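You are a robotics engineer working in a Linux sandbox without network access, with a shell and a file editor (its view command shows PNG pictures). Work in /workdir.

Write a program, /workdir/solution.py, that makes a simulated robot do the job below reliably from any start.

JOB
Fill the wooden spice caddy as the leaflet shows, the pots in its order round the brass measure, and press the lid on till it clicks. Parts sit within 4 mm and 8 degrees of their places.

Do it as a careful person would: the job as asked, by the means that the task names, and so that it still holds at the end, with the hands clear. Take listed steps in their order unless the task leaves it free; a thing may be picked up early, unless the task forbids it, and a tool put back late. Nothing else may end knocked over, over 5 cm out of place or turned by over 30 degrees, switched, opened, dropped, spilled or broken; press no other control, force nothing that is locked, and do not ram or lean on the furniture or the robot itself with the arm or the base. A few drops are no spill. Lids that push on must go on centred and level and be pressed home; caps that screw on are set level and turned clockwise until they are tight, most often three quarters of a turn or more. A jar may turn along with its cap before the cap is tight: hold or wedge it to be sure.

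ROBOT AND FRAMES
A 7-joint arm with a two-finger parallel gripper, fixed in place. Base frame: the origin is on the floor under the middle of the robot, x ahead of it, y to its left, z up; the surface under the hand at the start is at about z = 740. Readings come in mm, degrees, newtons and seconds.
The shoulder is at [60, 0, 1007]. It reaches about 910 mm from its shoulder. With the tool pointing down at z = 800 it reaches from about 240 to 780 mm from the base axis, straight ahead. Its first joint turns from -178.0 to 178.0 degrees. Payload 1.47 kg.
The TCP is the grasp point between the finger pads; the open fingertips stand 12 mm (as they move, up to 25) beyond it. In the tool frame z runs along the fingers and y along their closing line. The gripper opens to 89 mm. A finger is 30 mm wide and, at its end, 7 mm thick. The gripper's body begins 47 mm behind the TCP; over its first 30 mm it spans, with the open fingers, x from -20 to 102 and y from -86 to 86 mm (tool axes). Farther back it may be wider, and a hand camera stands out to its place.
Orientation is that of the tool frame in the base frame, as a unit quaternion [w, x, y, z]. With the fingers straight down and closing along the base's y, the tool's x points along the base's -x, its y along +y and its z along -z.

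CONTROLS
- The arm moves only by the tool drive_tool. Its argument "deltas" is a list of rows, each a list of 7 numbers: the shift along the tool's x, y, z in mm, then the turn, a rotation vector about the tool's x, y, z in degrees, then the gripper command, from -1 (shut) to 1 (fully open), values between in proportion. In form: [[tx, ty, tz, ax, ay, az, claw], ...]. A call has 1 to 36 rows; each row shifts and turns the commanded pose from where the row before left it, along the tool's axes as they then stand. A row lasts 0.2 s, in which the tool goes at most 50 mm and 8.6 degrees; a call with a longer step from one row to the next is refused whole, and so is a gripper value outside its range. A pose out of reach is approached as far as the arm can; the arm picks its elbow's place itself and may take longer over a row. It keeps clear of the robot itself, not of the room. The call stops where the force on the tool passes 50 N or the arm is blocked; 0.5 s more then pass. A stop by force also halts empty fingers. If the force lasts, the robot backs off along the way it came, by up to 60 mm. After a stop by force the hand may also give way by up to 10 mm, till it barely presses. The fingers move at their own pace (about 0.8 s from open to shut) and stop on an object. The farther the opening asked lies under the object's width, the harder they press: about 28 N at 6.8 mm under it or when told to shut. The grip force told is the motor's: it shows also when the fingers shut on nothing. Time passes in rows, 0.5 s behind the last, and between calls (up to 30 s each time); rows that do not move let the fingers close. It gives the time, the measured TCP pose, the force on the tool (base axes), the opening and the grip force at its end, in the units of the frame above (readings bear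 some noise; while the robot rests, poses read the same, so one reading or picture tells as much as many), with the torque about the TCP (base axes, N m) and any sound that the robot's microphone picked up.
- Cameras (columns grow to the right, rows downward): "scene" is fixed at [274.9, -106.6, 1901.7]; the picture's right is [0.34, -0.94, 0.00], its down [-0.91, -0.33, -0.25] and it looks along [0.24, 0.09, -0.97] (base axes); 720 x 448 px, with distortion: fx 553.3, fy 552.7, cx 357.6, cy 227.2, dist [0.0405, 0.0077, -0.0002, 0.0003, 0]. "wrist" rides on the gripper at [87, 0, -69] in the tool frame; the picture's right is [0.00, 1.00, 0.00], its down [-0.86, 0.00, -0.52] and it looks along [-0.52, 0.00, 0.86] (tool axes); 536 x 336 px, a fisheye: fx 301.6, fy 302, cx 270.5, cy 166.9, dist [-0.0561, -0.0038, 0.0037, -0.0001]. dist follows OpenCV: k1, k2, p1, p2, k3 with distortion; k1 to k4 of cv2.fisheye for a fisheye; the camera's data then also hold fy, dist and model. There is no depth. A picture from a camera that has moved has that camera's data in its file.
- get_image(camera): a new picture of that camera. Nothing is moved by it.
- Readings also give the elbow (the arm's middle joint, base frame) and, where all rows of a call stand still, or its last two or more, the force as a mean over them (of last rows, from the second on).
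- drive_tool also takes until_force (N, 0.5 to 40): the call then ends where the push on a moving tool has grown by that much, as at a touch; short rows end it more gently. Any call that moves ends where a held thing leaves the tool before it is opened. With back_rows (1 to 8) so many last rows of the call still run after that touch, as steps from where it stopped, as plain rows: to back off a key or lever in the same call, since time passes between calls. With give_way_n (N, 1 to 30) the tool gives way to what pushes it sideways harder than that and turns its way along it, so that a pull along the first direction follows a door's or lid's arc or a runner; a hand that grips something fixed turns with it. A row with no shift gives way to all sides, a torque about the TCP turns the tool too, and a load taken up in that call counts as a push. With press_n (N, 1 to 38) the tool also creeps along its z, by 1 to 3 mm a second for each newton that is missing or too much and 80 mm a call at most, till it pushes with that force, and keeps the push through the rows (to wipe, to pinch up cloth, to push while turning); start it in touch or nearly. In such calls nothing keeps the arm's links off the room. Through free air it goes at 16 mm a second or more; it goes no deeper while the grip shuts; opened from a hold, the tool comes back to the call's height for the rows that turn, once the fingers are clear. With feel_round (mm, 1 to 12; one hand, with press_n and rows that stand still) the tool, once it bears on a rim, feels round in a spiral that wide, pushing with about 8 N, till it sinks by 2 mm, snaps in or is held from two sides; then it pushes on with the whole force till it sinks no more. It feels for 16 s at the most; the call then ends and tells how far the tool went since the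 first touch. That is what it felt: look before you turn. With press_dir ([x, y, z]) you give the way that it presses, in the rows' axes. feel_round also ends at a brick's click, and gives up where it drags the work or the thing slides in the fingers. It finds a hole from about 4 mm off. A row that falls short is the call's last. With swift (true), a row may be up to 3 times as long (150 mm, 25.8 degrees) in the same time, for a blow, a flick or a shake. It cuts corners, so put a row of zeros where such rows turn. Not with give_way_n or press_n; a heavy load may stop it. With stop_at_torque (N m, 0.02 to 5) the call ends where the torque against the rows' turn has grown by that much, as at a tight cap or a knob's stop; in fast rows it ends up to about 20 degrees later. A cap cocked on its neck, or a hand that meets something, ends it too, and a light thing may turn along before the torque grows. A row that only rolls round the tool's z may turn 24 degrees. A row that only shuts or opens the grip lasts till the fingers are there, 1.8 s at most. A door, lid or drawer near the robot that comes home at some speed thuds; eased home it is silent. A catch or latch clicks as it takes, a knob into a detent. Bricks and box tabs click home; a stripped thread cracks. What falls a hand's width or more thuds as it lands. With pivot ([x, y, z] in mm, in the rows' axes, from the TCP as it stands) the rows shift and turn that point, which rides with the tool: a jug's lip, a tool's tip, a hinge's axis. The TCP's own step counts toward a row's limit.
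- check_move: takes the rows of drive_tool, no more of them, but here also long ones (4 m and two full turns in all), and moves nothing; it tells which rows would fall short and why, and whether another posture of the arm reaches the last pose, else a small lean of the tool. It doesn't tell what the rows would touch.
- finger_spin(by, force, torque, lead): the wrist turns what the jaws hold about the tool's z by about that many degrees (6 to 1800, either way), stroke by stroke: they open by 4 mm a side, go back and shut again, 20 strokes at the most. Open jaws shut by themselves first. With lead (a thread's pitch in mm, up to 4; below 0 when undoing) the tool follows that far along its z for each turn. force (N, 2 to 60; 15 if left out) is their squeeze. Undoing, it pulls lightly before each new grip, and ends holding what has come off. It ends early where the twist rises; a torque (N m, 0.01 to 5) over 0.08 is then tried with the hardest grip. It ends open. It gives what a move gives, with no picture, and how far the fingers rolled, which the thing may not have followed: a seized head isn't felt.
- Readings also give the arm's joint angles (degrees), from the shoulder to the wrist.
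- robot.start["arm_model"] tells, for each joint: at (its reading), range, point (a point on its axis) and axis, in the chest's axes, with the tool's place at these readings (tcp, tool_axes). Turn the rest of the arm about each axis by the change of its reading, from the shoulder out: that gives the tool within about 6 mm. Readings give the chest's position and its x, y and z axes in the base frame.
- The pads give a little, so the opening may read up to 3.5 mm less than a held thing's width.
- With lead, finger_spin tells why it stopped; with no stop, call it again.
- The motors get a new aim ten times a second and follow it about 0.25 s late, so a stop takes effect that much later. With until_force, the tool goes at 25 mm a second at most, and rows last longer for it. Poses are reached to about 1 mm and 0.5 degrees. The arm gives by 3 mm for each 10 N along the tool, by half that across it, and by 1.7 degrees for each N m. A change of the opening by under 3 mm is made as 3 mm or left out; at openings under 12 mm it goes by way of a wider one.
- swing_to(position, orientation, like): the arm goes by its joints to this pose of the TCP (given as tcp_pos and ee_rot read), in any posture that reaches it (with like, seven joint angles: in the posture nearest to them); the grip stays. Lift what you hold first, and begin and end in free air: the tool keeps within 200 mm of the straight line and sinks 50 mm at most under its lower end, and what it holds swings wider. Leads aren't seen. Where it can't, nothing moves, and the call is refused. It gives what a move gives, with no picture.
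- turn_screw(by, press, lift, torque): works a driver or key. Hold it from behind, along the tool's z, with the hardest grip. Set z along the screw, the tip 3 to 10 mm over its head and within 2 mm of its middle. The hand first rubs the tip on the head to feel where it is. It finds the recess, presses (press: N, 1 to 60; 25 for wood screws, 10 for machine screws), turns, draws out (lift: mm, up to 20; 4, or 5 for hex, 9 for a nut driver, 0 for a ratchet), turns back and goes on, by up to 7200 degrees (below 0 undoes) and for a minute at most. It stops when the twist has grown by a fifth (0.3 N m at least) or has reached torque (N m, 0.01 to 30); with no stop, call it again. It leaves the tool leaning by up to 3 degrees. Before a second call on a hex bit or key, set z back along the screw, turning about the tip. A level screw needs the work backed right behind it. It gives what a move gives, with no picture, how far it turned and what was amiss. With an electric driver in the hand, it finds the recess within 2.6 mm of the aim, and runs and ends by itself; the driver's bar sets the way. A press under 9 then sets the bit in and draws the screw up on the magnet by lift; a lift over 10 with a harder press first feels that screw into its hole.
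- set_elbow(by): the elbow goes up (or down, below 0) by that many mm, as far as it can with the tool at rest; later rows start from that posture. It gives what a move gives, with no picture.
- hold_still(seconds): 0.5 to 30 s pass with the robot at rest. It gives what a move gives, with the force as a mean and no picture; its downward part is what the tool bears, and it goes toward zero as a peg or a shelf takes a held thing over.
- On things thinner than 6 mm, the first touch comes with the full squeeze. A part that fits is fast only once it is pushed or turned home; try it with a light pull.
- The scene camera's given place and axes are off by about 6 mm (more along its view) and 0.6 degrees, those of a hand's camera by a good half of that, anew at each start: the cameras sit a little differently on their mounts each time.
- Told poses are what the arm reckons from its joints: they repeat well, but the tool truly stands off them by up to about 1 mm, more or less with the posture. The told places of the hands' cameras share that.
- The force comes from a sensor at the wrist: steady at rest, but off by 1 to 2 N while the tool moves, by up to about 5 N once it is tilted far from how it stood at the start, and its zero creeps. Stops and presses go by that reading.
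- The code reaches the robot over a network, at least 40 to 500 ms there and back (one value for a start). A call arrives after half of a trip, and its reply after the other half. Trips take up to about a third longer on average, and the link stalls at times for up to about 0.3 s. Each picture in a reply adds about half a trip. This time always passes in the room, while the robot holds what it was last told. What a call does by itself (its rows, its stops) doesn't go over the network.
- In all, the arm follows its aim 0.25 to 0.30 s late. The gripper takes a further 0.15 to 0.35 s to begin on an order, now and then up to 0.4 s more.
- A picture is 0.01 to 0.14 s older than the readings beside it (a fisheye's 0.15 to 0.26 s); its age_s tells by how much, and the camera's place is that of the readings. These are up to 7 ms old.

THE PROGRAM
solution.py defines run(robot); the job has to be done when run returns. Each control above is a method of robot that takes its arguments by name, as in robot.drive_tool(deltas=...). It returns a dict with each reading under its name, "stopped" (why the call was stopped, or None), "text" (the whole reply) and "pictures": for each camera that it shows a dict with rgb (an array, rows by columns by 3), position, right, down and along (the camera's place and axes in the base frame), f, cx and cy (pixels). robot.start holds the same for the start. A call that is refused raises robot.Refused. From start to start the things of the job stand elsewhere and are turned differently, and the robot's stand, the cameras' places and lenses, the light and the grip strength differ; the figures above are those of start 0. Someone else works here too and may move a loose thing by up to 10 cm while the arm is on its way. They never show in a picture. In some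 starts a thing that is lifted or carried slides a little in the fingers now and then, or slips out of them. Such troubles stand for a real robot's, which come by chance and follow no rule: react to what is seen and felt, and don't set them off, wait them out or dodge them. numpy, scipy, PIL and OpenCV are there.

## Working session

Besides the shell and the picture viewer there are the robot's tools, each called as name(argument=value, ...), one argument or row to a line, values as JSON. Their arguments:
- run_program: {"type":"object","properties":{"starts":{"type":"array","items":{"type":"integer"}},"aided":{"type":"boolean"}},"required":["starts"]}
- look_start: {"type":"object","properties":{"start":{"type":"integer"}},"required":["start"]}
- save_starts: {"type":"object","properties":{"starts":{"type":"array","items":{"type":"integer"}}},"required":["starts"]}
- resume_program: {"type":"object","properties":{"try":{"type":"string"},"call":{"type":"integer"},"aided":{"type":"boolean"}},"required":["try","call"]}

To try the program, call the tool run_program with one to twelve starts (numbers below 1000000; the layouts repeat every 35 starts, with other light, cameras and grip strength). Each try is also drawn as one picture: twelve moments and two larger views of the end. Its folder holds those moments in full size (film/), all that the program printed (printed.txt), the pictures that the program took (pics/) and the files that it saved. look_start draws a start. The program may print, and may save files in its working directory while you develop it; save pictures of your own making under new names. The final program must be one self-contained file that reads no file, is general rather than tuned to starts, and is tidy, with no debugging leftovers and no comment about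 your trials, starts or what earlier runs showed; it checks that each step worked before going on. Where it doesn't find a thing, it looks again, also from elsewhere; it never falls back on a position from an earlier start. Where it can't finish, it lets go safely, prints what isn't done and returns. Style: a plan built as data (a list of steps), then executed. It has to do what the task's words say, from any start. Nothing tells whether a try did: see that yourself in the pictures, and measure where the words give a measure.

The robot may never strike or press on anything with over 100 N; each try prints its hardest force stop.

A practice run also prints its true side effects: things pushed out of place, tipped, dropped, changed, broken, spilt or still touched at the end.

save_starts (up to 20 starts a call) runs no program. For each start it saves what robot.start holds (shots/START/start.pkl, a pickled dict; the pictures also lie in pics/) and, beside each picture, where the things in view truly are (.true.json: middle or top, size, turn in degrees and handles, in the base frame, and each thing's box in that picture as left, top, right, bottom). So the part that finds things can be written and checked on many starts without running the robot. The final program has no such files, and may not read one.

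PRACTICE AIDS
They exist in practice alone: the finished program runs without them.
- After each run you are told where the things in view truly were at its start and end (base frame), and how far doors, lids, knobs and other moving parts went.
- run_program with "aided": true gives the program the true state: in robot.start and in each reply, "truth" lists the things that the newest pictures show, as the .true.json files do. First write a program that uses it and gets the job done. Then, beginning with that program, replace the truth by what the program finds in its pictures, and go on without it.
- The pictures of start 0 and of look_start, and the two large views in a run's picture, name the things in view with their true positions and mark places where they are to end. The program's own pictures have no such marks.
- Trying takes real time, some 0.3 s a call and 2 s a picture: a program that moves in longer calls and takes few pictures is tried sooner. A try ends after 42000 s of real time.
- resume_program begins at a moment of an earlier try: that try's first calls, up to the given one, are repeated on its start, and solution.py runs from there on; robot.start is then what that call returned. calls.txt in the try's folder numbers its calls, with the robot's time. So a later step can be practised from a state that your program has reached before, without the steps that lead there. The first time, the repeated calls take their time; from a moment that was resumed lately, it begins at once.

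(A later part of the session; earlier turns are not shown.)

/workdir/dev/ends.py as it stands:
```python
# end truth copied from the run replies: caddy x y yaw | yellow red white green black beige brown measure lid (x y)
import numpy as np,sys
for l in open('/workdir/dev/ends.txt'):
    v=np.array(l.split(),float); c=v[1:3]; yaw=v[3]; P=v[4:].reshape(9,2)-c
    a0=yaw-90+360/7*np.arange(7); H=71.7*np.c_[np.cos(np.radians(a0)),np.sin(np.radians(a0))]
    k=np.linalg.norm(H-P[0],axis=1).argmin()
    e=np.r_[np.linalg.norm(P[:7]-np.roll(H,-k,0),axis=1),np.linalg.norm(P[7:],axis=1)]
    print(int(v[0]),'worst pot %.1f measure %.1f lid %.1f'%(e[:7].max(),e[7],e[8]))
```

run_program(
  starts=[6312,6313,6314,6315,6316,6317,6318,6319,6320,6321,6322,6333],
)

```text
start 6312: the program ran to its end; ended at 411 s after 203 calls; force stops 0; side effects: none; picture: runs/043_start6312/film.png
truly, at the start (base frame, mm): round wooden spice caddy middle [609.0, -13.0, 757.0], turned -89.0 degrees; yellow turmeric pot middle [642.0, 316.0, 761.0], turned 47.0 degrees; red chilli pot middle [528.0, 179.0, 761.0], turned 12.0 degrees; white salt pot middle [515.0, 309.0, 761.0], turned -93.0 degrees; green fennel pot middle [829.0, 281.0, 761.0], turned -163.0 degrees; black mustard pot middle [397.0, 87.0, 761.0], turned -136.0 degrees; beige coriander pot middle [599.0, 152.0, 761.0], turned 96.0 degrees; brown cumin pot middle [665.0, 233.0, 761.0], turned 152.0 degrees; brass measure middle [440.0, -150.0, 760.0], turned 50.0 degrees; wooden window lid middle [653.0, -315.0, 777.0], turned 85.0 degrees
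truly, at the end (base frame, mm): round wooden spice caddy middle [608.0, -13.0, 757.0], turned -89.0 degrees; yellow turmeric pot middle [535.0, -14.0, 781.0], turned -53.0 degrees; red chilli pot middle [565.0, -70.0, 781.0], turned -16.0 degrees; white salt pot middle [625.0, -82.0, 781.0], turned -126.0 degrees; green fennel pot middle [674.0, -42.0, 781.0], turned 128.0 degrees; black mustard pot middle [671.0, 20.0, 781.0], turned -149.0 degrees; beige coriander pot middle [622.0, 58.0, 781.0], turned 86.0 degrees; brown cumin pot middle [561.0, 43.0, 781.0], turned 136.0 degrees; brass measure middle [607.0, -13.0, 780.0], turned 70.0 degrees; wooden window lid middle [608.0, -13.0, 804.0], turned 111.0 degrees; spice caddy leaflet middle [884.0, -50.0, 873.0], turned -90.0 degrees
The caddy is filled and its lid has clicked home.

start 6313: the program ran to its end; ended at 466 s after 233 calls; force stops 0; side effects: none; picture: runs/043_start6313/film.png
truly, at the start (base frame, mm): round wooden spice caddy middle [643.0, -15.0, 757.0], turned -87.0 degrees; yellow turmeric pot middle [549.0, 244.0, 761.0], turned 26.0 degrees; red chilli pot middle [443.0, 264.0, 761.0], turned 88.0 degrees; white salt pot middle [868.0, 309.0, 761.0], turned -54.0 degrees; green fennel pot middle [376.0, 340.0, 761.0], turned -78.0 degrees; black mustard pot middle [426.0, 102.0, 761.0], turned -60.0 degrees; beige coriander pot middle [639.0, 196.0, 761.0], turned 106.0 degrees; brown cumin pot middle [647.0, 326.0, 761.0], turned 42.0 degrees; brass measure middle [417.0, -40.0, 760.0], turned -6.0 degrees; wooden window lid middle [505.0, -332.0, 777.0], turned -46.0 degrees
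truly, at the end (base frame, mm): round wooden spice caddy middle [643.0, -15.0, 757.0], turned -87.0 degrees; yellow turmeric pot middle [570.0, -18.0, 781.0], turned -73.0 degrees; red chilli pot middle [600.0, -74.0, 781.0], turned 45.0 degrees; white salt pot middle [662.0, -85.0, 781.0], turned -74.0 degrees; green fennel pot middle [709.0, -42.0, 781.0], turned -174.0 degrees; black mustard pot middle [705.0, 19.0, 781.0], turned -74.0 degrees; beige coriander pot middle [654.0, 56.0, 781.0], turned 92.0 degrees; brown cumin pot middle [594.0, 38.0, 781.0], turned 17.0 degrees; brass measure middle [642.0, -15.0, 780.0], turned -14.0 degrees; wooden window lid middle [643.0, -15.0, 804.0], turned -11.0 degrees; spice caddy leaflet middle [877.0, -33.0, 873.0], turned -91.0 degrees
seat the measure: a move was stopped in row 11: the held thing left the tool
The caddy is filled and its lid has clicked home.

start 6314: the program ran to its end; ended at 438 s after 243 calls; force stops 0; side effects: none; picture: runs/043_start6314/film.png
truly, at the start (base frame, mm): round wooden spice caddy middle [625.0, -306.0, 757.0], turned 90.0 degrees; yellow turmeric pot middle [648.0, -115.0, 761.0], turned 49.0 degrees; red chilli pot middle [564.0, -95.0, 761.0], turned -111.0 degrees; white salt pot middle [456.0, 8.0, 761.0], turned -137.0 degrees; green fennel pot middle [754.0, 16.0, 761.0], turned -67.0 degrees; black mustard pot middle [455.0, -150.0, 761.0], turned -17.0 degrees; beige coriander pot middle [659.0, 16.0, 761.0], turned -141.0 degrees; brown cumin pot middle [427.0, -249.0, 761.0], turned 25.0 degrees; brass measure middle [368.0, -336.0, 760.0], turned 85.0 degrees; wooden window lid middle [660.0, -583.0, 777.0], turned 89.0 degrees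; blue guide ring middle [545.0, 180.0, 745.0], turned -134.0 degrees; white studded wheel middle [635.0, 180.0, 747.0], turned 141.0 degrees; red guide ring middle [730.0, 170.0, 745.0], turned 90.0 degrees; white studded wheel middle [555.0, 270.0, 747.0], turned 107.0 degrees
truly, at the end (base frame, mm): round wooden spice caddy middle [625.0, -306.0, 757.0], turned 90.0 degrees; yellow turmeric pot middle [561.0, -337.0, 781.0], turned 11.0 degrees; red chilli pot middle [609.0, -376.0, 781.0], turned -129.0 degrees; white salt pot middle [671.0, -361.0, 781.0], turned -120.0 degrees; green fennel pot middle [698.0, -306.0, 781.0], turned -102.0 degrees; black mustard pot middle [670.0, -249.0, 781.0], turned -18.0 degrees; beige coriander pot middle [610.0, -235.0, 781.0], turned -162.0 degrees; brown cumin pot middle [561.0, -275.0, 781.0], turned 55.0 degrees; brass measure middle [625.0, -307.0, 780.0], turned 104.0 degrees; wooden window lid middle [626.0, -306.0, 804.0], turned 104.0 degrees; spice caddy leaflet middle [884.0, -300.0, 873.0], turned -90.0 degrees
seat the green pot: the green pot stands differently than planned for
seat the white pot: a move was stopped in row 7: the held thing left the tool
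check the filling and set the lid on: a move was stopped in row 8: the held thing left the tool
The caddy is filled and its lid has clicked home.

start 6315: the program ran to its end; ended at 399 s after 202 calls; force stops 0; side effects: none; picture: runs/043_start6315/film.png
truly, at the start (base frame, mm): round wooden spice caddy middle [637.0, -376.0, 757.0], turned -8.0 degrees; yellow turmeric pot middle [433.0, -149.0, 761.0], turned 35.0 degrees; red chilli pot middle [589.0, -47.0, 761.0], turned -80.0 degrees; white salt pot middle [727.0, -148.0, 761.0], turned -81.0 degrees; green fennel pot middle [819.0, -118.0, 761.0], turned 98.0 degrees; black mustard pot middle [410.0, -365.0, 761.0], turned 179.0 degrees; beige coriander pot middle [713.0, -49.0, 761.0], turned 29.0 degrees; brown cumin pot middle [439.0, -260.0, 761.0], turned -113.0 degrees; brass measure middle [329.0, -461.0, 760.0], turned -151.0 degrees; wooden window lid middle [611.0, -689.0, 777.0], turned 14.0 degrees; blue guide ring middle [545.0, 80.0, 745.0], turned -134.0 degrees; white studded wheel middle [555.0, 170.0, 747.0], turned 107.0 degrees; docker axle middle [605.0, 280.0, 848.0], turned -90.0 degrees; white studded wheel middle [635.0, 80.0, 747.0], turned 141.0 degrees
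truly, at the end (base frame, mm): round wooden spice caddy middle [637.0, -376.0, 757.0], turned -8.0 degrees; yellow turmeric pot middle [569.0, -350.0, 781.0], turned -37.0 degrees; red chilli pot middle [574.0, -412.0, 781.0], turned -114.0 degrees; white salt pot middle [626.0, -447.0, 781.0], turned -91.0 degrees; green fennel pot middle [685.0, -428.0, 781.0], turned 32.0 degrees; black mustard pot middle [708.0, -370.0, 781.0], turned -164.0 degrees; beige coriander pot middle [676.0, -316.0, 781.0], turned 6.0 degrees; brown cumin pot middle [614.0, -307.0, 781.0], turned -108.0 degrees; brass measure middle [636.0, -376.0, 780.0], turned -125.0 degrees; wooden window lid middle [636.0, -376.0, 804.0], turned 32.0 degrees; spice caddy leaflet middle [873.0, -415.0, 873.0], turned -90.0 degrees
seat the black pot: the fingers met something on the way to the black pot
seat the black pot: the black pot stands differently than planned for
The caddy is filled and its lid has clicked home.

start 6316: the program ran to its end; ended at 397 s after 229 calls; force stops 0; side effects: none; picture: runs/043_start6316/film.png
truly, at the start (base frame, mm): round wooden spice caddy middle [374.0, -2.0, 757.0], turned 93.0 degrees; yellow turmeric pot middle [866.0, 184.0, 761.0], turned 60.0 degrees; red chilli pot middle [704.0, 35.0, 761.0], turned -92.0 degrees; white salt pot middle [772.0, 225.0, 761.0], turned -91.0 degrees; green fennel pot middle [588.0, 233.0, 761.0], turned -170.0 degrees; black mustard pot middle [502.0, 183.0, 761.0], turned -108.0 degrees; beige coriander pot middle [630.0, 41.0, 761.0], turned 42.0 degrees; brown cumin pot middle [645.0, -77.0, 761.0], turned -62.0 degrees; brass measure middle [529.0, -51.0, 760.0], turned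 177.0 degrees; wooden window lid middle [527.0, -311.0, 777.0], turned -54.0 degrees; blue guide ring middle [545.0, 430.0, 745.0], turned -134.0 degrees
truly, at the end (base frame, mm): round wooden spice caddy middle [374.0, -2.0, 757.0], turned 93.0 degrees; yellow turmeric pot middle [308.0, 27.0, 781.0], turned 144.0 degrees; red chilli pot middle [311.0, -35.0, 781.0], turned -95.0 degrees; white salt pot middle [361.0, -72.0, 781.0], turned -122.0 degrees; green fennel pot middle [422.0, -55.0, 781.0], turned -167.0 degrees; black mustard pot middle [446.0, 3.0, 781.0], turned -151.0 degrees; beige coriander pot middle [417.0, 57.0, 781.0], turned 80.0 degrees; brown cumin pot middle [354.0, 68.0, 781.0], turned -41.0 degrees; brass measure middle [374.0, -1.0, 780.0], turned -179.0 degrees; wooden window lid middle [374.0, -2.0, 804.0], turned -20.0 degrees
seat the beige pot: the fingers missed the beige pot
seat the beige pot: the beige pot stands differently than planned for
seat the red pot: a move was stopped in row 8: the held thing left the tool
The caddy is filled and its lid has clicked home.

start 6317: the program ran to its end; ended at 370 s after 188 calls; force stops 0; side effects: none; picture: runs/043_start6317/film.png
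truly, at the start (base frame, mm): round wooden spice caddy middle [620.0, 58.0, 757.0], turned -89.0 degrees; yellow turmeric pot middle [386.0, 40.0, 761.0], turned 159.0 degrees; red chilli pot middle [479.0, 298.0, 761.0], turned 89.0 degrees; white salt pot middle [833.0, 316.0, 761.0], turned -50.0 degrees; green fennel pot middle [701.0, 245.0, 761.0], turned -60.0 degrees; black mustard pot middle [599.0, 232.0, 761.0], turned -100.0 degrees; beige coriander pot middle [398.0, 199.0, 761.0], turned -138.0 degrees; brown cumin pot middle [642.0, 318.0, 761.0], turned -94.0 degrees; brass measure middle [505.0, -124.0, 760.0], turned 108.0 degrees; wooden window lid middle [659.0, -230.0, 777.0], turned 91.0 degrees
truly, at the end (base frame, mm): round wooden spice caddy middle [620.0, 58.0, 757.0], turned -89.0 degrees; yellow turmeric pot middle [547.0, 56.0, 781.0], turned -131.0 degrees; red chilli pot middle [575.0, 2.0, 781.0], turned 53.0 degrees; white salt pot middle [635.0, -12.0, 781.0], turned -73.0 degrees; green fennel pot middle [685.0, 28.0, 781.0], turned -128.0 degrees; black mustard pot middle [683.0, 90.0, 781.0], turned -120.0 degrees; beige coriander pot middle [634.0, 128.0, 781.0], turned -156.0 degrees; brown cumin pot middle [573.0, 114.0, 781.0], turned -111.0 degrees; brass measure middle [619.0, 57.0, 780.0], turned 130.0 degrees; wooden window lid middle [619.0, 58.0, 804.0], turned 118.0 degrees; spice caddy leaflet middle [884.0, 0.0, 873.0], turned -90.0 degrees
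The caddy is filled and its lid has clicked home.

start 6318: the program ran to its end; ended at 400 s after 225 calls; force stops 0; side effects: none; picture: runs/043_start6318/film.png
truly, at the start (base frame, mm): round wooden spice caddy middle [625.0, 20.0, 757.0], turned -90.0 degrees; yellow turmeric pot middle [478.0, 354.0, 761.0], turned 87.0 degrees; red chilli pot middle [455.0, 101.0, 761.0], turned 86.0 degrees; white salt pot middle [636.0, 224.0, 761.0], turned 56.0 degrees; green fennel pot middle [741.0, 228.0, 761.0], turned -104.0 degrees; black mustard pot middle [436.0, 284.0, 761.0], turned -6.0 degrees; beige coriander pot middle [519.0, 252.0, 761.0], turned 40.0 degrees; brown cumin pot middle [848.0, 273.0, 761.0], turned 48.0 degrees; brass measure middle [438.0, -92.0, 760.0], turned 61.0 degrees; wooden window lid middle [659.0, -227.0, 777.0], turned 90.0 degrees
truly, at the end (base frame, mm): round wooden spice caddy middle [625.0, 20.0, 757.0], turned -90.0 degrees; yellow turmeric pot middle [553.0, 20.0, 781.0], turned 123.0 degrees; red chilli pot middle [581.0, -36.0, 781.0], turned 67.0 degrees; white salt pot middle [642.0, -50.0, 781.0], turned 35.0 degrees; green fennel pot middle [691.0, -11.0, 781.0], turned -173.0 degrees; black mustard pot middle [690.0, 52.0, 781.0], turned -57.0 degrees; beige coriander pot middle [641.0, 89.0, 781.0], turned 19.0 degrees; brown cumin pot middle [580.0, 76.0, 781.0], turned 67.0 degrees; brass measure middle [625.0, 20.0, 780.0], turned 76.0 degrees; wooden window lid middle [625.0, 20.0, 804.0], turned 113.0 degrees; spice caddy leaflet middle [884.0, 0.0, 873.0], turned -90.0 degrees
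seat the black pot: a move was stopped in row 6: the held thing left the tool
seat the black pot: a move was stopped in row 8: the held thing left the tool
The caddy is filled and its lid has clicked home.

start 6319: the program ran to its end; ended at 408 s after 212 calls; force stops 0; side effects: none; picture: runs/043_start6319/film.png
truly, at the start (base frame, mm): round wooden spice caddy middle [682.0, -222.0, 757.0], turned -175.0 degrees; yellow turmeric pot middle [430.0, 30.0, 761.0], turned 0.0 degrees; red chilli pot middle [506.0, -184.0, 761.0], turned -108.0 degrees; white salt pot middle [740.0, 143.0, 761.0], turned 52.0 degrees; green fennel pot middle [888.0, 52.0, 761.0], turned 53.0 degrees; black mustard pot middle [553.0, 0.0, 761.0], turned 95.0 degrees; beige coriander pot middle [675.0, -53.0, 761.0], turned -4.0 degrees; brown cumin pot middle [510.0, 78.0, 761.0], turned -63.0 degrees; brass measure middle [475.0, -439.0, 760.0], turned -132.0 degrees; wooden window lid middle [694.0, -562.0, 777.0], turned 8.0 degrees
truly, at the end (base frame, mm): round wooden spice caddy middle [682.0, -222.0, 757.0], turned -175.0 degrees; yellow turmeric pot middle [613.0, -244.0, 781.0], turned -64.0 degrees; red chilli pot middle [655.0, -289.0, 781.0], turned -111.0 degrees; white salt pot middle [718.0, -284.0, 781.0], turned 57.0 degrees; green fennel pot middle [752.0, -231.0, 781.0], turned 15.0 degrees; black mustard pot middle [733.0, -173.0, 781.0], turned 81.0 degrees; beige coriander pot middle [674.0, -151.0, 781.0], turned -13.0 degrees; brown cumin pot middle [620.0, -183.0, 781.0], turned -74.0 degrees; brass measure middle [682.0, -223.0, 780.0], turned -105.0 degrees; wooden window lid middle [682.0, -222.0, 803.0],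 turned 29.0 degrees; spice caddy leaflet middle [934.0, -250.0, 873.0], turned -90.0 degrees
seat the brown pot: the fingers missed the brown pot
seat the brown pot: the brown pot stands differently than planned for
The caddy is filled and its lid has clicked home.

start 6320: the program ran to its end; ended at 401 s after 227 calls; force stops 0; side effects: none; picture: runs/043_start6320/film.png
truly, at the start (base frame, mm): round wooden spice caddy middle [687.0, -45.0, 757.0], turned -95.0 degrees; yellow turmeric pot middle [656.0, 148.0, 761.0], turned -69.0 degrees; red chilli pot middle [488.0, 53.0, 761.0], turned -144.0 degrees; white salt pot middle [713.0, 317.0, 761.0], turned -31.0 degrees; green fennel pot middle [743.0, 164.0, 761.0], turned -90.0 degrees; black mustard pot middle [470.0, 259.0, 761.0], turned 103.0 degrees; beige coriander pot middle [559.0, 207.0, 761.0], turned 109.0 degrees; brown cumin pot middle [900.0, 217.0, 761.0], turned 88.0 degrees; brass measure middle [480.0, -181.0, 760.0], turned 151.0 degrees; wooden window lid middle [667.0, -356.0, 777.0], turned -66.0 degrees; blue guide ring middle [595.0, 430.0, 745.0], turned -134.0 degrees; white studded wheel middle [605.0, 520.0, 747.0], turned 107.0 degrees
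truly, at the end (base frame, mm): round wooden spice caddy middle [687.0, -45.0, 757.0], turned -95.0 degrees; yellow turmeric pot middle [615.0, -38.0, 781.0], turned -160.0 degrees; red chilli pot middle [637.0, -97.0, 781.0], turned -161.0 degrees; white salt pot middle [695.0, -116.0, 781.0], turned -66.0 degrees; green fennel pot middle [749.0, -82.0, 781.0], turned -160.0 degrees; black mustard pot middle [755.0, -20.0, 781.0], turned 68.0 degrees; beige coriander pot middle [708.0, 23.0, 781.0], turned 84.0 degrees; brown cumin pot middle [648.0, 16.0, 781.0], turned 95.0 degrees; brass measure middle [686.0, -45.0, 780.0], turned 175.0 degrees; wooden window lid middle [687.0, -45.0, 803.0], turned -40.0 degrees; spice caddy leaflet middle [934.0, -50.0, 873.0], turned -90.0 degrees
seat the black pot: a move was stopped in row 5: the held thing left the tool
seat the brown pot: a move was stopped in row 6: the held thing left the tool
The caddy is filled and its lid has clicked home.

start 6321: the program ran to its end; ended at 354 s after 190 calls; force stops 0; side effects: none; picture: runs/043_start6321/film.png
truly, at the start (base frame, mm): round wooden spice caddy middle [611.0, -405.0, 757.0], turned -88.0 degrees; yellow turmeric pot middle [513.0, -174.0, 761.0], turned 5.0 degrees; red chilli pot middle [416.0, -225.0, 761.0], turned -132.0 degrees; white salt pot middle [674.0, -214.0, 761.0], turned 59.0 degrees; green fennel pot middle [692.0, -9.0, 761.0], turned -162.0 degrees; black mustard pot middle [568.0, -33.0, 761.0], turned 2.0 degrees; beige coriander pot middle [823.0, -49.0, 761.0], turned -58.0 degrees; brown cumin pot middle [656.0, -123.0, 761.0], turned -13.0 degrees; brass measure middle [364.0, -507.0, 760.0],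 turned -106.0 degrees; wooden window lid middle [654.0, -654.0, 777.0], turned 91.0 degrees; blue guide ring middle [545.0, 80.0, 745.0], turned -134.0 degrees; white studded wheel middle [555.0, 170.0, 747.0], turned 107.0 degrees; white studded wheel middle [635.0, 80.0, 747.0], turned 141.0 degrees
truly, at the end (base frame, mm): round wooden spice caddy middle [611.0, -405.0, 757.0], turned -88.0 degrees; yellow turmeric pot middle [540.0, -407.0, 781.0], turned -50.0 degrees; red chilli pot middle [569.0, -462.0, 781.0], turned -142.0 degrees; white salt pot middle [630.0, -474.0, 781.0], turned 79.0 degrees; green fennel pot middle [678.0, -433.0, 781.0], turned 149.0 degrees; black mustard pot middle [675.0, -371.0, 781.0], turned -25.0 degrees; beige coriander pot middle [625.0, -333.0, 781.0], turned -85.0 degrees; brown cumin pot middle [564.0, -349.0, 781.0], turned -26.0 degrees; brass measure middle [611.0, -404.0, 780.0], turned -82.0 degrees; wooden window lid middle [611.0, -405.0, 804.0], turned 103.0 degrees; spice caddy leaflet middle [884.0, -400.0, 873.0], turned -90.0 degrees
The caddy is filled and its lid has clicked home.

start 6322: the program ran to its end; ended at 340 s after 188 calls; force stops 0; side effects: none; picture: runs/043_start6322/film.png
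truly, at the start (base frame, mm): round wooden spice caddy middle [693.0, -97.0, 757.0], turned -90.0 degrees; yellow turmeric pot middle [780.0, 180.0, 761.0], turned 24.0 degrees; red chilli pot middle [544.0, 88.0, 761.0], turned 79.0 degrees; white salt pot middle [589.0, 194.0, 761.0], turned -75.0 degrees; green fennel pot middle [908.0, 132.0, 761.0], turned 180.0 degrees; black mustard pot middle [678.0, 111.0, 761.0], turned 36.0 degrees; beige coriander pot middle [394.0, -9.0, 761.0], turned -62.0 degrees; brown cumin pot middle [683.0, 259.0, 761.0], turned 150.0 degrees; brass measure middle [515.0, 10.0, 760.0], turned 3.0 degrees; wooden window lid middle [624.0, -422.0, 777.0], turned -147.0 degrees
truly, at the end (base frame, mm): round wooden spice caddy middle [693.0, -97.0, 757.0], turned -90.0 degrees; yellow turmeric pot middle [621.0, -96.0, 781.0], turned -70.0 degrees; red chilli pot middle [648.0, -153.0, 781.0], turned 54.0 degrees; white salt pot middle [708.0, -166.0, 781.0], turned -95.0 degrees; green fennel pot middle [758.0, -127.0, 781.0], turned 139.0 degrees; black mustard pot middle [757.0, -65.0, 781.0], turned 21.0 degrees; beige coriander pot middle [708.0, -26.0, 781.0], turned -63.0 degrees; brown cumin pot middle [647.0, -40.0, 781.0], turned 128.0 degrees; brass measure middle [692.0, -97.0, 780.0], turned -8.0 degrees; wooden window lid middle [693.0, -97.0, 804.0], turned -119.0 degrees; spice caddy leaflet middle [930.0, -146.0, 873.0], turned -90.0 degrees
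The caddy is filled and its lid has clicked home.

start 6333: the program ran to its end; ended at 377 s after 209 calls; force stops 0; side effects: none; picture: runs/043_start6333/film.png
truly, at the start (base frame, mm): round wooden spice caddy middle [652.0, 46.0, 757.0], turned -94.0 degrees; yellow turmeric pot middle [465.0, 381.0, 761.0], turned -113.0 degrees; red chilli pot middle [394.0, 72.0, 761.0], turned -11.0 degrees; white salt pot middle [763.0, 276.0, 761.0], turned 49.0 degrees; green fennel pot middle [656.0, 367.0, 761.0], turned -106.0 degrees; black mustard pot middle [574.0, 303.0, 761.0], turned 101.0 degrees; beige coriander pot middle [460.0, 210.0, 761.0], turned 4.0 degrees; brown cumin pot middle [673.0, 243.0, 761.0], turned -164.0 degrees; brass measure middle [436.0, 0.0, 760.0], turned 139.0 degrees; wooden window lid middle [580.0, -244.0, 777.0], turned 99.0 degrees; blue guide ring middle [545.0, 480.0, 745.0], turned -134.0 degrees
truly, at the end (base frame, mm): round wooden spice caddy middle [652.0, 46.0, 757.0], turned -94.0 degrees; yellow turmeric pot middle [580.0, 53.0, 781.0], turned -86.0 degrees; red chilli pot middle [603.0, -5.0, 781.0], turned -24.0 degrees; white salt pot middle [663.0, -24.0, 781.0], turned 25.0 degrees; green fennel pot middle [715.0, 10.0, 781.0], turned -90.0 degrees; black mustard pot middle [718.0, 73.0, 781.0], turned 61.0 degrees; beige coriander pot middle [673.0, 116.0, 781.0], turned -13.0 degrees; brown cumin pot middle [611.0, 107.0, 781.0], turned -175.0 degrees; brass measure middle [652.0, 46.0, 780.0], turned 144.0 degrees; wooden window lid middle [652.0, 47.0, 804.0], turned 129.0 degrees; spice caddy leaflet middle [884.0, 0.0, 873.0], turned -90.0 degrees
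seat the black pot: a move was stopped in row 6: the held thing left the tool
seat the brown pot: a move was stopped in row 5: the held thing left the tool
The caddy is filled and its lid has clicked home.
```

```bash
cd /workdir && cat >> dev/ends.txt <<'EOF'
6312 608 -13 -89 535 -14 565 -70 625 -82 674 -42 671 20 622 58 561 43 607 -13 608 -13
6313 643 -15 -87 570 -18 600 -74 662 -85 709 -42 705 19 654 56 594 38 642 -15 643 -15
6314 625 -306 90 561 -337 609 -376 671 -361 698 -306 670 -249 610 -235 561 -275 625 -307 626 -306
6315 637 -376 -8 569 -350 574 -412 626 -447 685 -428 708 -370 676 -316 614 -307 636 -376 636 -376
6316 374 -2 93 308 27 311 -35 361 -72 422 -55 446 3 417 57 354 68 374 -1 374 -2
6317 620 58 -89 547 56 575 2 635 -12 685 28 683 90 634 128 573 114 619 57 619 58
6318 625 20 -90 553 20 581 -36 642 -50 691 -11 690 52 641 89 580 76 625 20 625 20
6319 682 -222 -175 613 -244 655 -289 718 -284 752 -231 733 -173 674 -151 620 -183 682 -223 682 -222
6320 687 -45 -95 615 -38 637 -97 695 -116 749 -82 755 -20 708 23 648 16 686 -45 687 -45
6321 611 -405 -88 540 -407 569 -462 630 -474 678 -433 675 -371 625 -333 564 -349 611 -404 611 -405
6322 693 -97 -90 621 -96 648 -153 708 -166 758 -127 757 -65 708 -26 647 -40 692 -97 693 -97
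6333 652 46 -94 580 53 603 -5 663 -24 715 10 718 73 673 116 611 107 652 46 652 47
EOF
python3 dev/ends.py | tail -12; md5sum solution.py
```

```text
6312 worst pot 1.5 measure 1.0 lid 0.0
6313 worst pot 1.6 measure 1.0 lid 0.0
6314 worst pot 1.7 measure 1.0 lid 1.0
6315 worst pot 1.4 measure 1.0 lid 1.0
6316 worst pot 1.5 measure 1.0 lid 0.0
6317 worst pot 2.2 measure 1.4 lid 1.0
6318 worst pot 1.4 measure 0.0 lid 0.0
6319 worst pot 2.4 measure 1.0 lid 0.0
6320 worst pot 1.8 measure 1.0 lid 0.0
6321 worst pot 1.7 measure 1.0 lid 0.0
6322 worst pot 1.6 measure 1.0 lid 0.0
6333 worst pot 2.1 measure 0.0 lid 1.0
feeacd4dc1bd65d4b50985fd6efa9912  solution.py
```

run_program(
  starts=[6323,6324,6325,6326,6327,6328,6329,6330,6331,6332,6334],
)

```text
start 6323: the program ran to its end; ended at 310 s after 177 calls; force stops 0; side effects: none; picture: runs/044_start6323/film.png
truly, at the start (base frame, mm): round wooden spice caddy middle [582.0, 8.0, 757.0], turned -88.0 degrees; yellow turmeric pot middle [649.0, 330.0, 761.0], turned -64.0 degrees; red chilli pot middle [415.0, 322.0, 761.0], turned 78.0 degrees; white salt pot middle [733.0, 375.0, 761.0], turned 45.0 degrees; green fennel pot middle [365.0, 96.0, 761.0], turned 95.0 degrees; black mustard pot middle [567.0, 386.0, 761.0], turned -131.0 degrees; beige coriander pot middle [655.0, 207.0, 761.0], turned -116.0 degrees; brown cumin pot middle [755.0, 294.0, 761.0], turned 11.0 degrees; brass measure middle [466.0, -170.0, 760.0], turned 142.0 degrees; wooden window lid middle [665.0, -245.0, 777.0], turned 90.0 degrees
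truly, at the end (base frame, mm): round wooden spice caddy middle [582.0, 8.0, 757.0], turned -88.0 degrees; yellow turmeric pot middle [510.0, 7.0, 781.0], turned -168.0 degrees; red chilli pot middle [538.0, -49.0, 781.0], turned 30.0 degrees; white salt pot middle [601.0, -61.0, 781.0], turned 14.0 degrees; green fennel pot middle [647.0, -20.0, 781.0], turned 30.0 degrees; black mustard pot middle [645.0, 42.0, 781.0], turned -165.0 degrees; beige coriander pot middle [594.0, 80.0, 781.0], turned -127.0 degrees; brown cumin pot middle [534.0, 64.0, 781.0], turned -5.0 degrees; brass measure middle [581.0, 7.0, 780.0], turned 165.0 degrees; wooden window lid middle [582.0, 9.0, 804.0], turned 113.0 degrees; spice caddy leaflet middle [884.0, 0.0, 873.0], turned -90.0 degrees
The caddy is filled and its lid has clicked home.

start 6324: the program ran to its end; ended at 365 s after 192 calls; force stops 0; side effects: none; picture: runs/044_start6324/film.png
truly, at the start (base frame, mm): round wooden spice caddy middle [650.0, -298.0, 757.0], turned -87.0 degrees; yellow turmeric pot middle [616.0, -121.0, 761.0], turned 111.0 degrees; red chilli pot middle [698.0, -56.0, 761.0], turned 173.0 degrees; white salt pot middle [669.0, 69.0, 761.0], turned -63.0 degrees; green fennel pot middle [859.0, 43.0, 761.0], turned -37.0 degrees; black mustard pot middle [475.0, -211.0, 761.0], turned 33.0 degrees; beige coriander pot middle [475.0, -327.0, 761.0], turned -145.0 degrees; brown cumin pot middle [546.0, 29.0, 761.0], turned 33.0 degrees; brass measure middle [418.0, -445.0, 760.0], turned -50.0 degrees; wooden window lid middle [628.0, -577.0, 777.0], turned 79.0 degrees
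truly, at the end (base frame, mm): round wooden spice caddy middle [650.0, -299.0, 757.0], turned -87.0 degrees; yellow turmeric pot middle [578.0, -302.0, 781.0], turned 48.0 degrees; red chilli pot middle [607.0, -356.0, 781.0], turned 145.0 degrees; white salt pot middle [668.0, -369.0, 781.0], turned -73.0 degrees; green fennel pot middle [715.0, -327.0, 781.0], turned -92.0 degrees; black mustard pot middle [713.0, -265.0, 781.0], turned 38.0 degrees; beige coriander pot middle [662.0, -228.0, 781.0], turned -126.0 degrees; brown cumin pot middle [602.0, -244.0, 781.0], turned 4.0 degrees; brass measure middle [650.0, -300.0, 780.0], turned -26.0 degrees; wooden window lid middle [650.0, -299.0, 804.0], turned 94.0 degrees; spice caddy leaflet middle [884.0, -300.0, 873.0], turned -90.0 degrees
The caddy is filled and its lid has clicked home.

start 6325: the program ran to its end; ended at 319 s after 176 calls; force stops 0; side effects: none; picture: runs/044_start6325/film.png
truly, at the start (base frame, mm): round wooden spice caddy middle [402.0, 21.0, 757.0], turned 174.0 degrees; yellow turmeric pot middle [635.0, 93.0, 761.0], turned 163.0 degrees; red chilli pot middle [560.0, 273.0, 761.0], turned 10.0 degrees; white salt pot middle [789.0, 316.0, 761.0], turned 71.0 degrees; green fennel pot middle [668.0, 427.0, 761.0], turned 11.0 degrees; black mustard pot middle [367.0, 203.0, 761.0], turned -39.0 degrees; beige coriander pot middle [640.0, 173.0, 761.0], turned -5.0 degrees; brown cumin pot middle [721.0, 32.0, 761.0], turned 28.0 degrees; brass measure middle [678.0, -81.0, 760.0], turned 17.0 degrees; wooden window lid middle [589.0, -289.0, 777.0], turned -99.0 degrees
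truly, at the end (base frame, mm): round wooden spice caddy middle [402.0, 21.0, 757.0], turned 174.0 degrees; yellow turmeric pot middle [331.0, 13.0, 781.0], turned 87.0 degrees; red chilli pot middle [365.0, -41.0, 781.0], turned -26.0 degrees; white salt pot middle [427.0, -47.0, 781.0], turned 50.0 degrees; green fennel pot middle [471.0, -1.0, 781.0], turned -70.0 degrees; black mustard pot middle [462.0, 60.0, 781.0], turned -63.0 degrees; beige coriander pot middle [410.0, 92.0, 781.0], turned -3.0 degrees; brown cumin pot middle [351.0, 71.0, 781.0], turned 5.0 degrees; brass measure middle [403.0, 20.0, 780.0], turned 28.0 degrees; wooden window lid middle [403.0, 21.0, 804.0], turned -67.0 degrees
The caddy is filled and its lid has clicked home.

start 6326: the program ran to its end; ended at 403 s after 193 calls; force stops 0; side effects: none; picture: runs/044_start6326/film.png
truly, at the start (base frame, mm): round wooden spice caddy middle [669.0, 15.0, 757.0], turned 83.0 degrees; yellow turmeric pot middle [464.0, 244.0, 761.0], turned -53.0 degrees; red chilli pot middle [467.0, -33.0, 761.0], turned 163.0 degrees; white salt pot middle [642.0, 375.0, 761.0], turned 50.0 degrees; green fennel pot middle [499.0, 44.0, 761.0], turned 71.0 degrees; black mustard pot middle [586.0, 202.0, 761.0], turned -34.0 degrees; beige coriander pot middle [746.0, 227.0, 761.0], turned -15.0 degrees; brown cumin pot middle [756.0, 376.0, 761.0], turned -25.0 degrees; brass measure middle [398.0, 121.0, 760.0], turned -178.0 degrees; wooden window lid middle [672.0, -248.0, 777.0], turned 82.0 degrees
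truly, at the end (base frame, mm): round wooden spice caddy middle [669.0, 15.0, 757.0], turned 83.0 degrees; yellow turmeric pot middle [601.0, -7.0, 781.0], turned -137.0 degrees; red chilli pot middle [644.0, -52.0, 781.0], turned 163.0 degrees; white salt pot middle [706.0, -45.0, 781.0], turned 29.0 degrees; green fennel pot middle [739.0, 8.0, 781.0], turned 33.0 degrees; black mustard pot middle [719.0, 67.0, 781.0], turned -50.0 degrees; beige coriander pot middle [661.0, 88.0, 781.0], turned -25.0 degrees; brown cumin pot middle [607.0, 54.0, 781.0], turned -47.0 degrees; brass measure middle [669.0, 16.0, 780.0], turned 157.0 degrees; wooden window lid middle [669.0, 16.0, 804.0], turned 105.0 degrees; spice caddy leaflet middle [934.0, 0.0, 873.0], turned -90.0 degrees
seat the green pot: a move was stopped in row 6: the held thing left the tool
The caddy is filled and its lid has clicked home.

start 6327: the program ran to its end; ended at 344 s after 186 calls; force stops 0; side effects: none; picture: runs/044_start6327/film.png
truly, at the start (base frame, mm): round wooden spice caddy middle [620.0, 112.0, 757.0], turned -90.0 degrees; yellow turmeric pot middle [762.0, 455.0, 761.0], turned -124.0 degrees; red chilli pot middle [429.0, 270.0, 761.0], turned -53.0 degrees; white salt pot middle [612.0, 301.0, 761.0], turned 42.0 degrees; green fennel pot middle [745.0, 317.0, 761.0], turned 7.0 degrees; black mustard pot middle [536.0, 388.0, 761.0], turned 88.0 degrees; beige coriander pot middle [505.0, 483.0, 761.0], turned -141.0 degrees; brown cumin pot middle [610.0, 440.0, 761.0], turned 80.0 degrees; brass measure middle [436.0, 138.0, 760.0], turned -161.0 degrees; wooden window lid middle [609.0, -195.0, 777.0], turned 49.0 degrees; blue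 guide ring middle [545.0, 580.0, 745.0], turned -134.0 degrees
truly, at the end (base frame, mm): round wooden spice caddy middle [620.0, 112.0, 757.0], turned -90.0 degrees; yellow turmeric pot middle [549.0, 112.0, 781.0], turned -84.0 degrees; red chilli pot middle [574.0, 57.0, 781.0], turned -83.0 degrees; white salt pot middle [635.0, 43.0, 781.0], turned 17.0 degrees; green fennel pot middle [684.0, 80.0, 781.0], turned 30.0 degrees; black mustard pot middle [686.0, 144.0, 781.0], turned 51.0 degrees; beige coriander pot middle [636.0, 183.0, 781.0], turned -171.0 degrees; brown cumin pot middle [576.0, 170.0, 781.0], turned 60.0 degrees; brass measure middle [620.0, 113.0, 780.0], turned -170.0 degrees; wooden window lid middle [620.0, 113.0, 804.0], turned 80.0 degrees; spice caddy leaflet middle [884.0, 100.0, 873.0], turned -90.0 degrees
The caddy is filled and its lid has clicked home.

start 6328: the program ran to its end; ended at 325 s after 190 calls; force stops 0; side effects: none; picture: runs/044_start6328/film.png
truly, at the start (base frame, mm): round wooden spice caddy middle [636.0, 8.0, 757.0], turned -105.0 degrees; yellow turmeric pot middle [674.0, 358.0, 761.0], turned -140.0 degrees; red chilli pot middle [449.0, 183.0, 761.0], turned 100.0 degrees; white salt pot middle [575.0, 327.0, 761.0], turned -36.0 degrees; green fennel pot middle [677.0, 241.0, 761.0], turned -1.0 degrees; black mustard pot middle [488.0, 264.0, 761.0], turned 165.0 degrees; beige coriander pot middle [818.0, 285.0, 761.0], turned 54.0 degrees; brown cumin pot middle [567.0, 204.0, 761.0], turned 70.0 degrees; brass measure middle [365.0, -56.0, 760.0], turned 79.0 degrees; wooden window lid middle [605.0, -269.0, 777.0], turned 2.0 degrees
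truly, at the end (base frame, mm): round wooden spice caddy middle [636.0, 8.0, 757.0], turned -105.0 degrees; yellow turmeric pot middle [565.0, 27.0, 781.0], turned -107.0 degrees; red chilli pot middle [577.0, -34.0, 781.0], turned 70.0 degrees; white salt pot middle [632.0, -63.0, 781.0], turned -75.0 degrees; green fennel pot middle [690.0, -39.0, 781.0], turned 15.0 degrees; black mustard pot middle [707.0, 22.0, 781.0], turned 120.0 degrees; beige coriander pot middle [669.0, 71.0, 781.0], turned 51.0 degrees; brown cumin pot middle [607.0, 75.0, 781.0], turned 56.0 degrees; brass measure middle [635.0, 8.0, 780.0], turned 90.0 degrees; wooden window lid middle [636.0, 8.0, 804.0], turned 29.0 degrees; spice caddy leaflet middle [884.0, 0.0, 873.0], turned -90.0 degrees
The caddy is filled and its lid has clicked home.

start 6329: the program ran to its end; ended at 347 s after 197 calls; force stops 0; side effects: none; picture: runs/044_start6329/film.png
truly, at the start (base frame, mm): round wooden spice caddy middle [688.0, -79.0, 757.0], turned -89.0 degrees; yellow turmeric pot middle [642.0, 83.0, 761.0], turned -42.0 degrees; red chilli pot middle [528.0, -36.0, 761.0], turned 46.0 degrees; white salt pot middle [757.0, 109.0, 761.0], turned 26.0 degrees; green fennel pot middle [648.0, 168.0, 761.0], turned -125.0 degrees; black mustard pot middle [506.0, 284.0, 761.0], turned 143.0 degrees; beige coriander pot middle [747.0, 225.0, 761.0], turned -69.0 degrees; brown cumin pot middle [911.0, 190.0, 761.0], turned 24.0 degrees; brass measure middle [510.0, 63.0, 760.0], turned 176.0 degrees; wooden window lid middle [595.0, -346.0, 777.0], turned 12.0 degrees
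truly, at the end (base frame, mm): round wooden spice caddy middle [688.0, -79.0, 757.0], turned -89.0 degrees; yellow turmeric pot middle [616.0, -79.0, 781.0], turned -122.0 degrees; red chilli pot middle [644.0, -135.0, 781.0], turned 32.0 degrees; white salt pot middle [704.0, -148.0, 781.0], turned 13.0 degrees; green fennel pot middle [754.0, -109.0, 781.0], turned 171.0 degrees; black mustard pot middle [753.0, -46.0, 781.0], turned 107.0 degrees; beige coriander pot middle [703.0, -8.0, 781.0], turned -88.0 degrees; brown cumin pot middle [642.0, -23.0, 781.0], turned 24.0 degrees; brass measure middle [688.0, -79.0, 780.0], turned 161.0 degrees; wooden window lid middle [689.0, -79.0, 804.0], turned 38.0 degrees; spice caddy leaflet middle [934.0, -100.0, 873.0], turned -90.0 degrees
seat the red pot: the fingers met something on the way to the red pot
seat the red pot: the red pot stands differently than planned for
The caddy is filled and its lid has clicked home.

start 6330: the program ran to its end; ended at 414 s after 218 calls; force stops 0; side effects: none; picture: runs/044_start6330/film.png
truly, at the start (base frame, mm): round wooden spice caddy middle [624.0, -69.0, 757.0], turned -167.0 degrees; yellow turmeric pot middle [751.0, 334.0, 761.0], turned -46.0 degrees; red chilli pot middle [707.0, 169.0, 761.0], turned -4.0 degrees; white salt pot middle [467.0, 183.0, 761.0], turned -92.0 degrees; green fennel pot middle [635.0, 288.0, 761.0], turned 82.0 degrees; black mustard pot middle [852.0, 244.0, 761.0], turned -46.0 degrees; beige coriander pot middle [622.0, 126.0, 761.0], turned -88.0 degrees; brown cumin pot middle [367.0, 67.0, 761.0], turned -110.0 degrees; brass measure middle [534.0, 126.0, 760.0], turned -157.0 degrees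; wooden window lid middle [594.0, -380.0, 777.0], turned 159.0 degrees; blue guide ring middle [545.0, 430.0, 745.0], turned -134.0 degrees
truly, at the end (base frame, mm): round wooden spice caddy middle [624.0, -69.0, 757.0], turned -167.0 degrees; yellow turmeric pot middle [559.0, -38.0, 781.0], turned -17.0 degrees; red chilli pot middle [559.0, -100.0, 781.0], turned -29.0 degrees; white salt pot middle [608.0, -138.0, 781.0], turned -131.0 degrees; green fennel pot middle [669.0, -125.0, 781.0], turned 78.0 degrees; black mustard pot middle [696.0, -67.0, 781.0], turned -65.0 degrees; beige coriander pot middle [669.0, -12.0, 781.0], turned -101.0 degrees; brown cumin pot middle [608.0, 2.0, 781.0], turned -120.0 degrees; brass measure middle [624.0, -69.0, 780.0], turned -179.0 degrees; wooden window lid middle [624.0, -69.0, 803.0], turned -173.0 degrees; spice caddy leaflet middle [884.0, -50.0, 873.0], turned -90.0 degrees
seat the white pot: a move was stopped in row 7: the held thing left the tool
The caddy is filled and its lid has clicked home.

start 6331: the program ran to its end; ended at 500 s after 258 calls; force stops 0; side effects: none; picture: runs/044_start6331/film.png
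truly, at the start (base frame, mm): round wooden spice caddy middle [529.0, -48.0, 757.0], turned 3.0 degrees; yellow turmeric pot middle [639.0, 187.0, 761.0], turned -11.0 degrees; red chilli pot middle [316.0, 201.0, 761.0], turned -52.0 degrees; white salt pot middle [816.0, 312.0, 761.0], turned 118.0 degrees; green fennel pot middle [689.0, 70.0, 761.0], turned -8.0 degrees; black mustard pot middle [539.0, 312.0, 761.0], turned 45.0 degrees; beige coriander pot middle [478.0, 119.0, 761.0], turned 0.0 degrees; brown cumin pot middle [693.0, 339.0, 761.0], turned 84.0 degrees; brass measure middle [457.0, -250.0, 760.0], turned -14.0 degrees; wooden window lid middle [626.0, -373.0, 777.0], turned 168.0 degrees
truly, at the end (base frame, mm): round wooden spice caddy middle [529.0, -48.0, 757.0], turned 3.0 degrees; yellow turmeric pot middle [459.0, -36.0, 781.0], turned 36.0 degrees; red chilli pot middle [476.0, -95.0, 781.0], turned -103.0 degrees; white salt pot middle [533.0, -119.0, 781.0], turned 11.0 degrees; green fennel pot middle [589.0, -90.0, 781.0], turned -77.0 degrees; black mustard pot middle [599.0, -28.0, 781.0], turned 2.0 degrees; beige coriander pot middle [557.0, 19.0, 781.0], turned -14.0 degrees; brown cumin pot middle [496.0, 16.0, 781.0], turned 58.0 degrees; wooden window lid middle [529.0, -48.0, 804.0], turned -161.0 degrees; spice caddy leaflet middle [884.0, -50.0, 873.0], turned -90.0 degrees
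seat the white pot: a move was stopped in row 7: the held thing left the tool
seat the white pot: a move was stopped in row 6: the held thing left the tool
The caddy is filled and its lid has clicked home.

start 6332: the program ran to its end; ended at 495 s after 234 calls; force stops 0; side effects: none; picture: runs/044_start6332/film.png
truly, at the start (base frame, mm): round wooden spice caddy middle [517.0, 24.0, 757.0], turned 85.0 degrees; yellow turmeric pot middle [554.0, 355.0, 761.0], turned -120.0 degrees; red chilli pot middle [707.0, 75.0, 761.0], turned -32.0 degrees; white salt pot middle [644.0, 194.0, 761.0], turned 48.0 degrees; green fennel pot middle [824.0, 332.0, 761.0], turned -75.0 degrees; black mustard pot middle [538.0, 219.0, 761.0], turned 35.0 degrees; beige coriander pot middle [657.0, 313.0, 761.0], turned 60.0 degrees; brown cumin pot middle [405.0, 217.0, 761.0], turned 159.0 degrees; brass measure middle [547.0, -160.0, 760.0], turned 0.0 degrees; wooden window lid middle [658.0, -341.0, 777.0], turned 95.0 degrees
truly, at the end (base frame, mm): round wooden spice caddy middle [517.0, 24.0, 757.0], turned 85.0 degrees; yellow turmeric pot middle [449.0, -2.0, 781.0], turned 134.0 degrees; red chilli pot middle [494.0, -44.0, 781.0], turned -59.0 degrees; white salt pot middle [556.0, -36.0, 781.0], turned 49.0 degrees; green fennel pot middle [589.0, 18.0, 781.0], turned -107.0 degrees; black mustard pot middle [566.0, 76.0, 781.0], turned 18.0 degrees; beige coriander pot middle [506.0, 95.0, 781.0], turned 43.0 degrees; brown cumin pot middle [454.0, 61.0, 781.0], turned 136.0 degrees; wooden window lid middle [517.0, 24.0, 804.0], turned 123.0 degrees; spice caddy leaflet middle [871.0, 50.0, 873.0], turned -90.0 degrees
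seat the measure: the fingers missed the measure
seat the measure: the measure is not where it was seen
seat the yellow pot: a move was stopped in row 8: the held thing left the tool
The caddy is filled and its lid has clicked home.

start 6334: the program ran to its end; ended at 413 s after 224 calls; force stops 0; side effects: none; picture: runs/044_start6334/film.png
truly, at the start (base frame, mm): round wooden spice caddy middle [642.0, -44.0, 757.0], turned -85.0 degrees; yellow turmeric pot middle [560.0, 330.0, 761.0], turned -127.0 degrees; red chilli pot middle [703.0, 330.0, 761.0], turned 50.0 degrees; white salt pot middle [868.0, 274.0, 761.0], turned 169.0 degrees; green fennel pot middle [541.0, 154.0, 761.0], turned -77.0 degrees; black mustard pot middle [651.0, 167.0, 761.0], turned 43.0 degrees; beige coriander pot middle [404.0, 153.0, 761.0], turned -136.0 degrees; brown cumin pot middle [452.0, 1.0, 761.0], turned 93.0 degrees; brass measure middle [401.0, -85.0, 760.0], turned 175.0 degrees; wooden window lid middle [519.0, -359.0, 777.0], turned 74.0 degrees
truly, at the end (base frame, mm): round wooden spice caddy middle [642.0, -44.0, 757.0], turned -85.0 degrees; yellow turmeric pot middle [570.0, -51.0, 781.0], turned 135.0 degrees; red chilli pot middle [602.0, -104.0, 781.0], turned 13.0 degrees; white salt pot middle [664.0, -113.0, 781.0], turned 155.0 degrees; green fennel pot middle [710.0, -68.0, 781.0], turned -145.0 degrees; black mustard pot middle [704.0, -7.0, 781.0], turned 26.0 degrees; beige coriander pot middle [651.0, 28.0, 781.0], turned -157.0 degrees; brown cumin pot middle [592.0, 8.0, 781.0], turned 94.0 degrees; brass measure middle [642.0, -45.0, 780.0], turned -177.0 degrees; wooden window lid middle [643.0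, -44.0, 804.0], turned 109.0 degrees; spice caddy leaflet middle [881.0, -63.0, 873.0], turned -91.0 degrees
seat the green pot: a move was stopped in row 6: the held thing left the tool
seat the yellow pot: a move was stopped in row 5: the held thing left the tool
The caddy is filled and its lid has clicked home.
```

```bash
cd /workdir && grep -q '^6323' dev/ends.txt || cat >> dev/ends.txt <<'EOF'
6323 582 8 -88 510 7 538 -49 601 -61 647 -20 645 42 594 80 534 64 581 7 582 9
6324 650 -299 -87 578 -302 607 -356 668 -369 715 -327 713 -265 662 -228 602 -244 650 -300 650 -299
6325 402 21 174 331 13 365 -41 427 -47 471 -1 462 60 410 92 351 71 403 20 403 21
6326 669 15 83 601 -7 644 -52 706 -45 739 8 719 67 661 88 607 54 669 16 669 16
6327 620 112 -90 549 112 574 57 635 43 684 80 686 144 636 183 576 170 620 113 620 113
6328 636 8 -105 565 27 577 -34 632 -63 690 -39 707 22 669 71 607 75 635 8 636 8
6329 688 -79 -89 616 -79 644 -135 704 -148 754 -109 753 -46 703 -8 642 -23 688 -79 689 -79
6330 624 -69 -167 559 -38 559 -100 608 -138 669 -125 696 -67 669 -12 608 2 624 -69 624 -69
6331 529 -48 3 459 -36 476 -95 533 -119 589 -90 599 -28 557 19 496 16 nan nan 529 -48
6332 517 24 85 449 -2 494 -44 556 -36 589 18 566 76 506 95 454 61 nan nan 517 24
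6334 642 -44 -85 570 -51 602 -104 664 -113 710 -68 704 -7 651 28 592 8 642 -45 643 -44
EOF
cd /workdir; python3 dev/ends.py | tail -11; wc -l dev/ends.txt
cat runs/04[234]_*/printed.txt | sed 's/^[^:]*: //; s/row [0-9]*/row N/; s/the [a-z]* pot/PART/; s/the measure/PART/' | sort | uniq -c
echo "tries with a slip: $(grep -l 'left the tool' runs/04[234]_*/printed.txt | wc -l)"
md5sum solution.py solution_v11.py runs/04[234]_*/solution.py | cut -c1-32 | sort | uniq -c
grep -n -E "LOG|open\(|pickle|truth|imwrite" solution.py | head; python3 -m py_compile solution.py && echo compiles
python3 - <<'EOF'
import glob,cv2,numpy as np
out=[]
for s in (6331,6332):
    fs=sorted(glob.glob(f'runs/044_start{s}/pics/*_wrist.png'))
    out.append(cv2.imread(fs[-1]))
cv2.imwrite('viz/final_check.png',np.hstack(out))
EOF
```

```text
6323 worst pot 2.2 measure 1.4 lid 1.0
6324 worst pot 1.9 measure 1.0 lid 0.0
6325 worst pot 1.6 measure 1.4 lid 1.0
6326 worst pot 2.2 measure 1.0 lid 1.0
6327 worst pot 2.1 measure 1.0 lid 1.0
6328 worst pot 1.8 measure 1.0 lid 0.0
6329 worst pot 1.3 measure 0.0 lid 1.0
6330 worst pot 1.8 measure 0.0 lid 0.0
6331 worst pot 1.8 measure nan lid 0.0
6332 worst pot 1.4 measure nan lid 0.0
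6334 worst pot 1.7 measure 1.0 lid 1.0
35 dev/ends.txt
      1 PART is not where it was seen
      9 PART stands differently than planned for
     35 The caddy is filled and its lid has clicked home.
     26 a move was stopped in row N: the held thing left the tool
      3 the fingers met something on the way to PART
      5 the fingers missed PART
tries with a slip: 15
     37 feeacd4dc1bd65d4b50985fd6efa9912
compiles
```

View /workdir/viz/final_check.png

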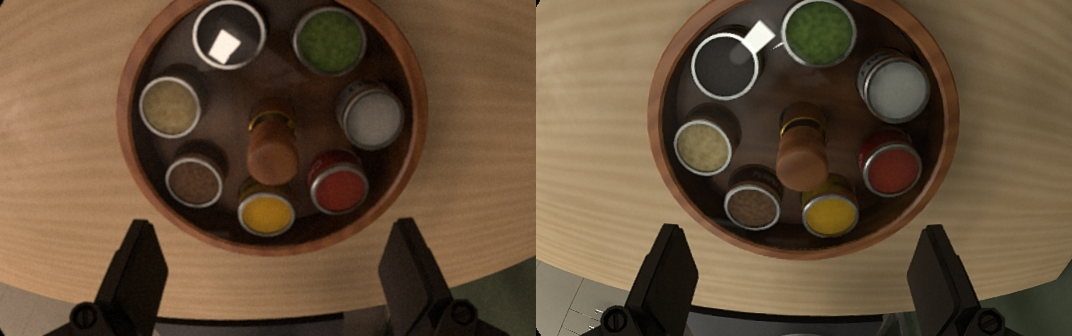

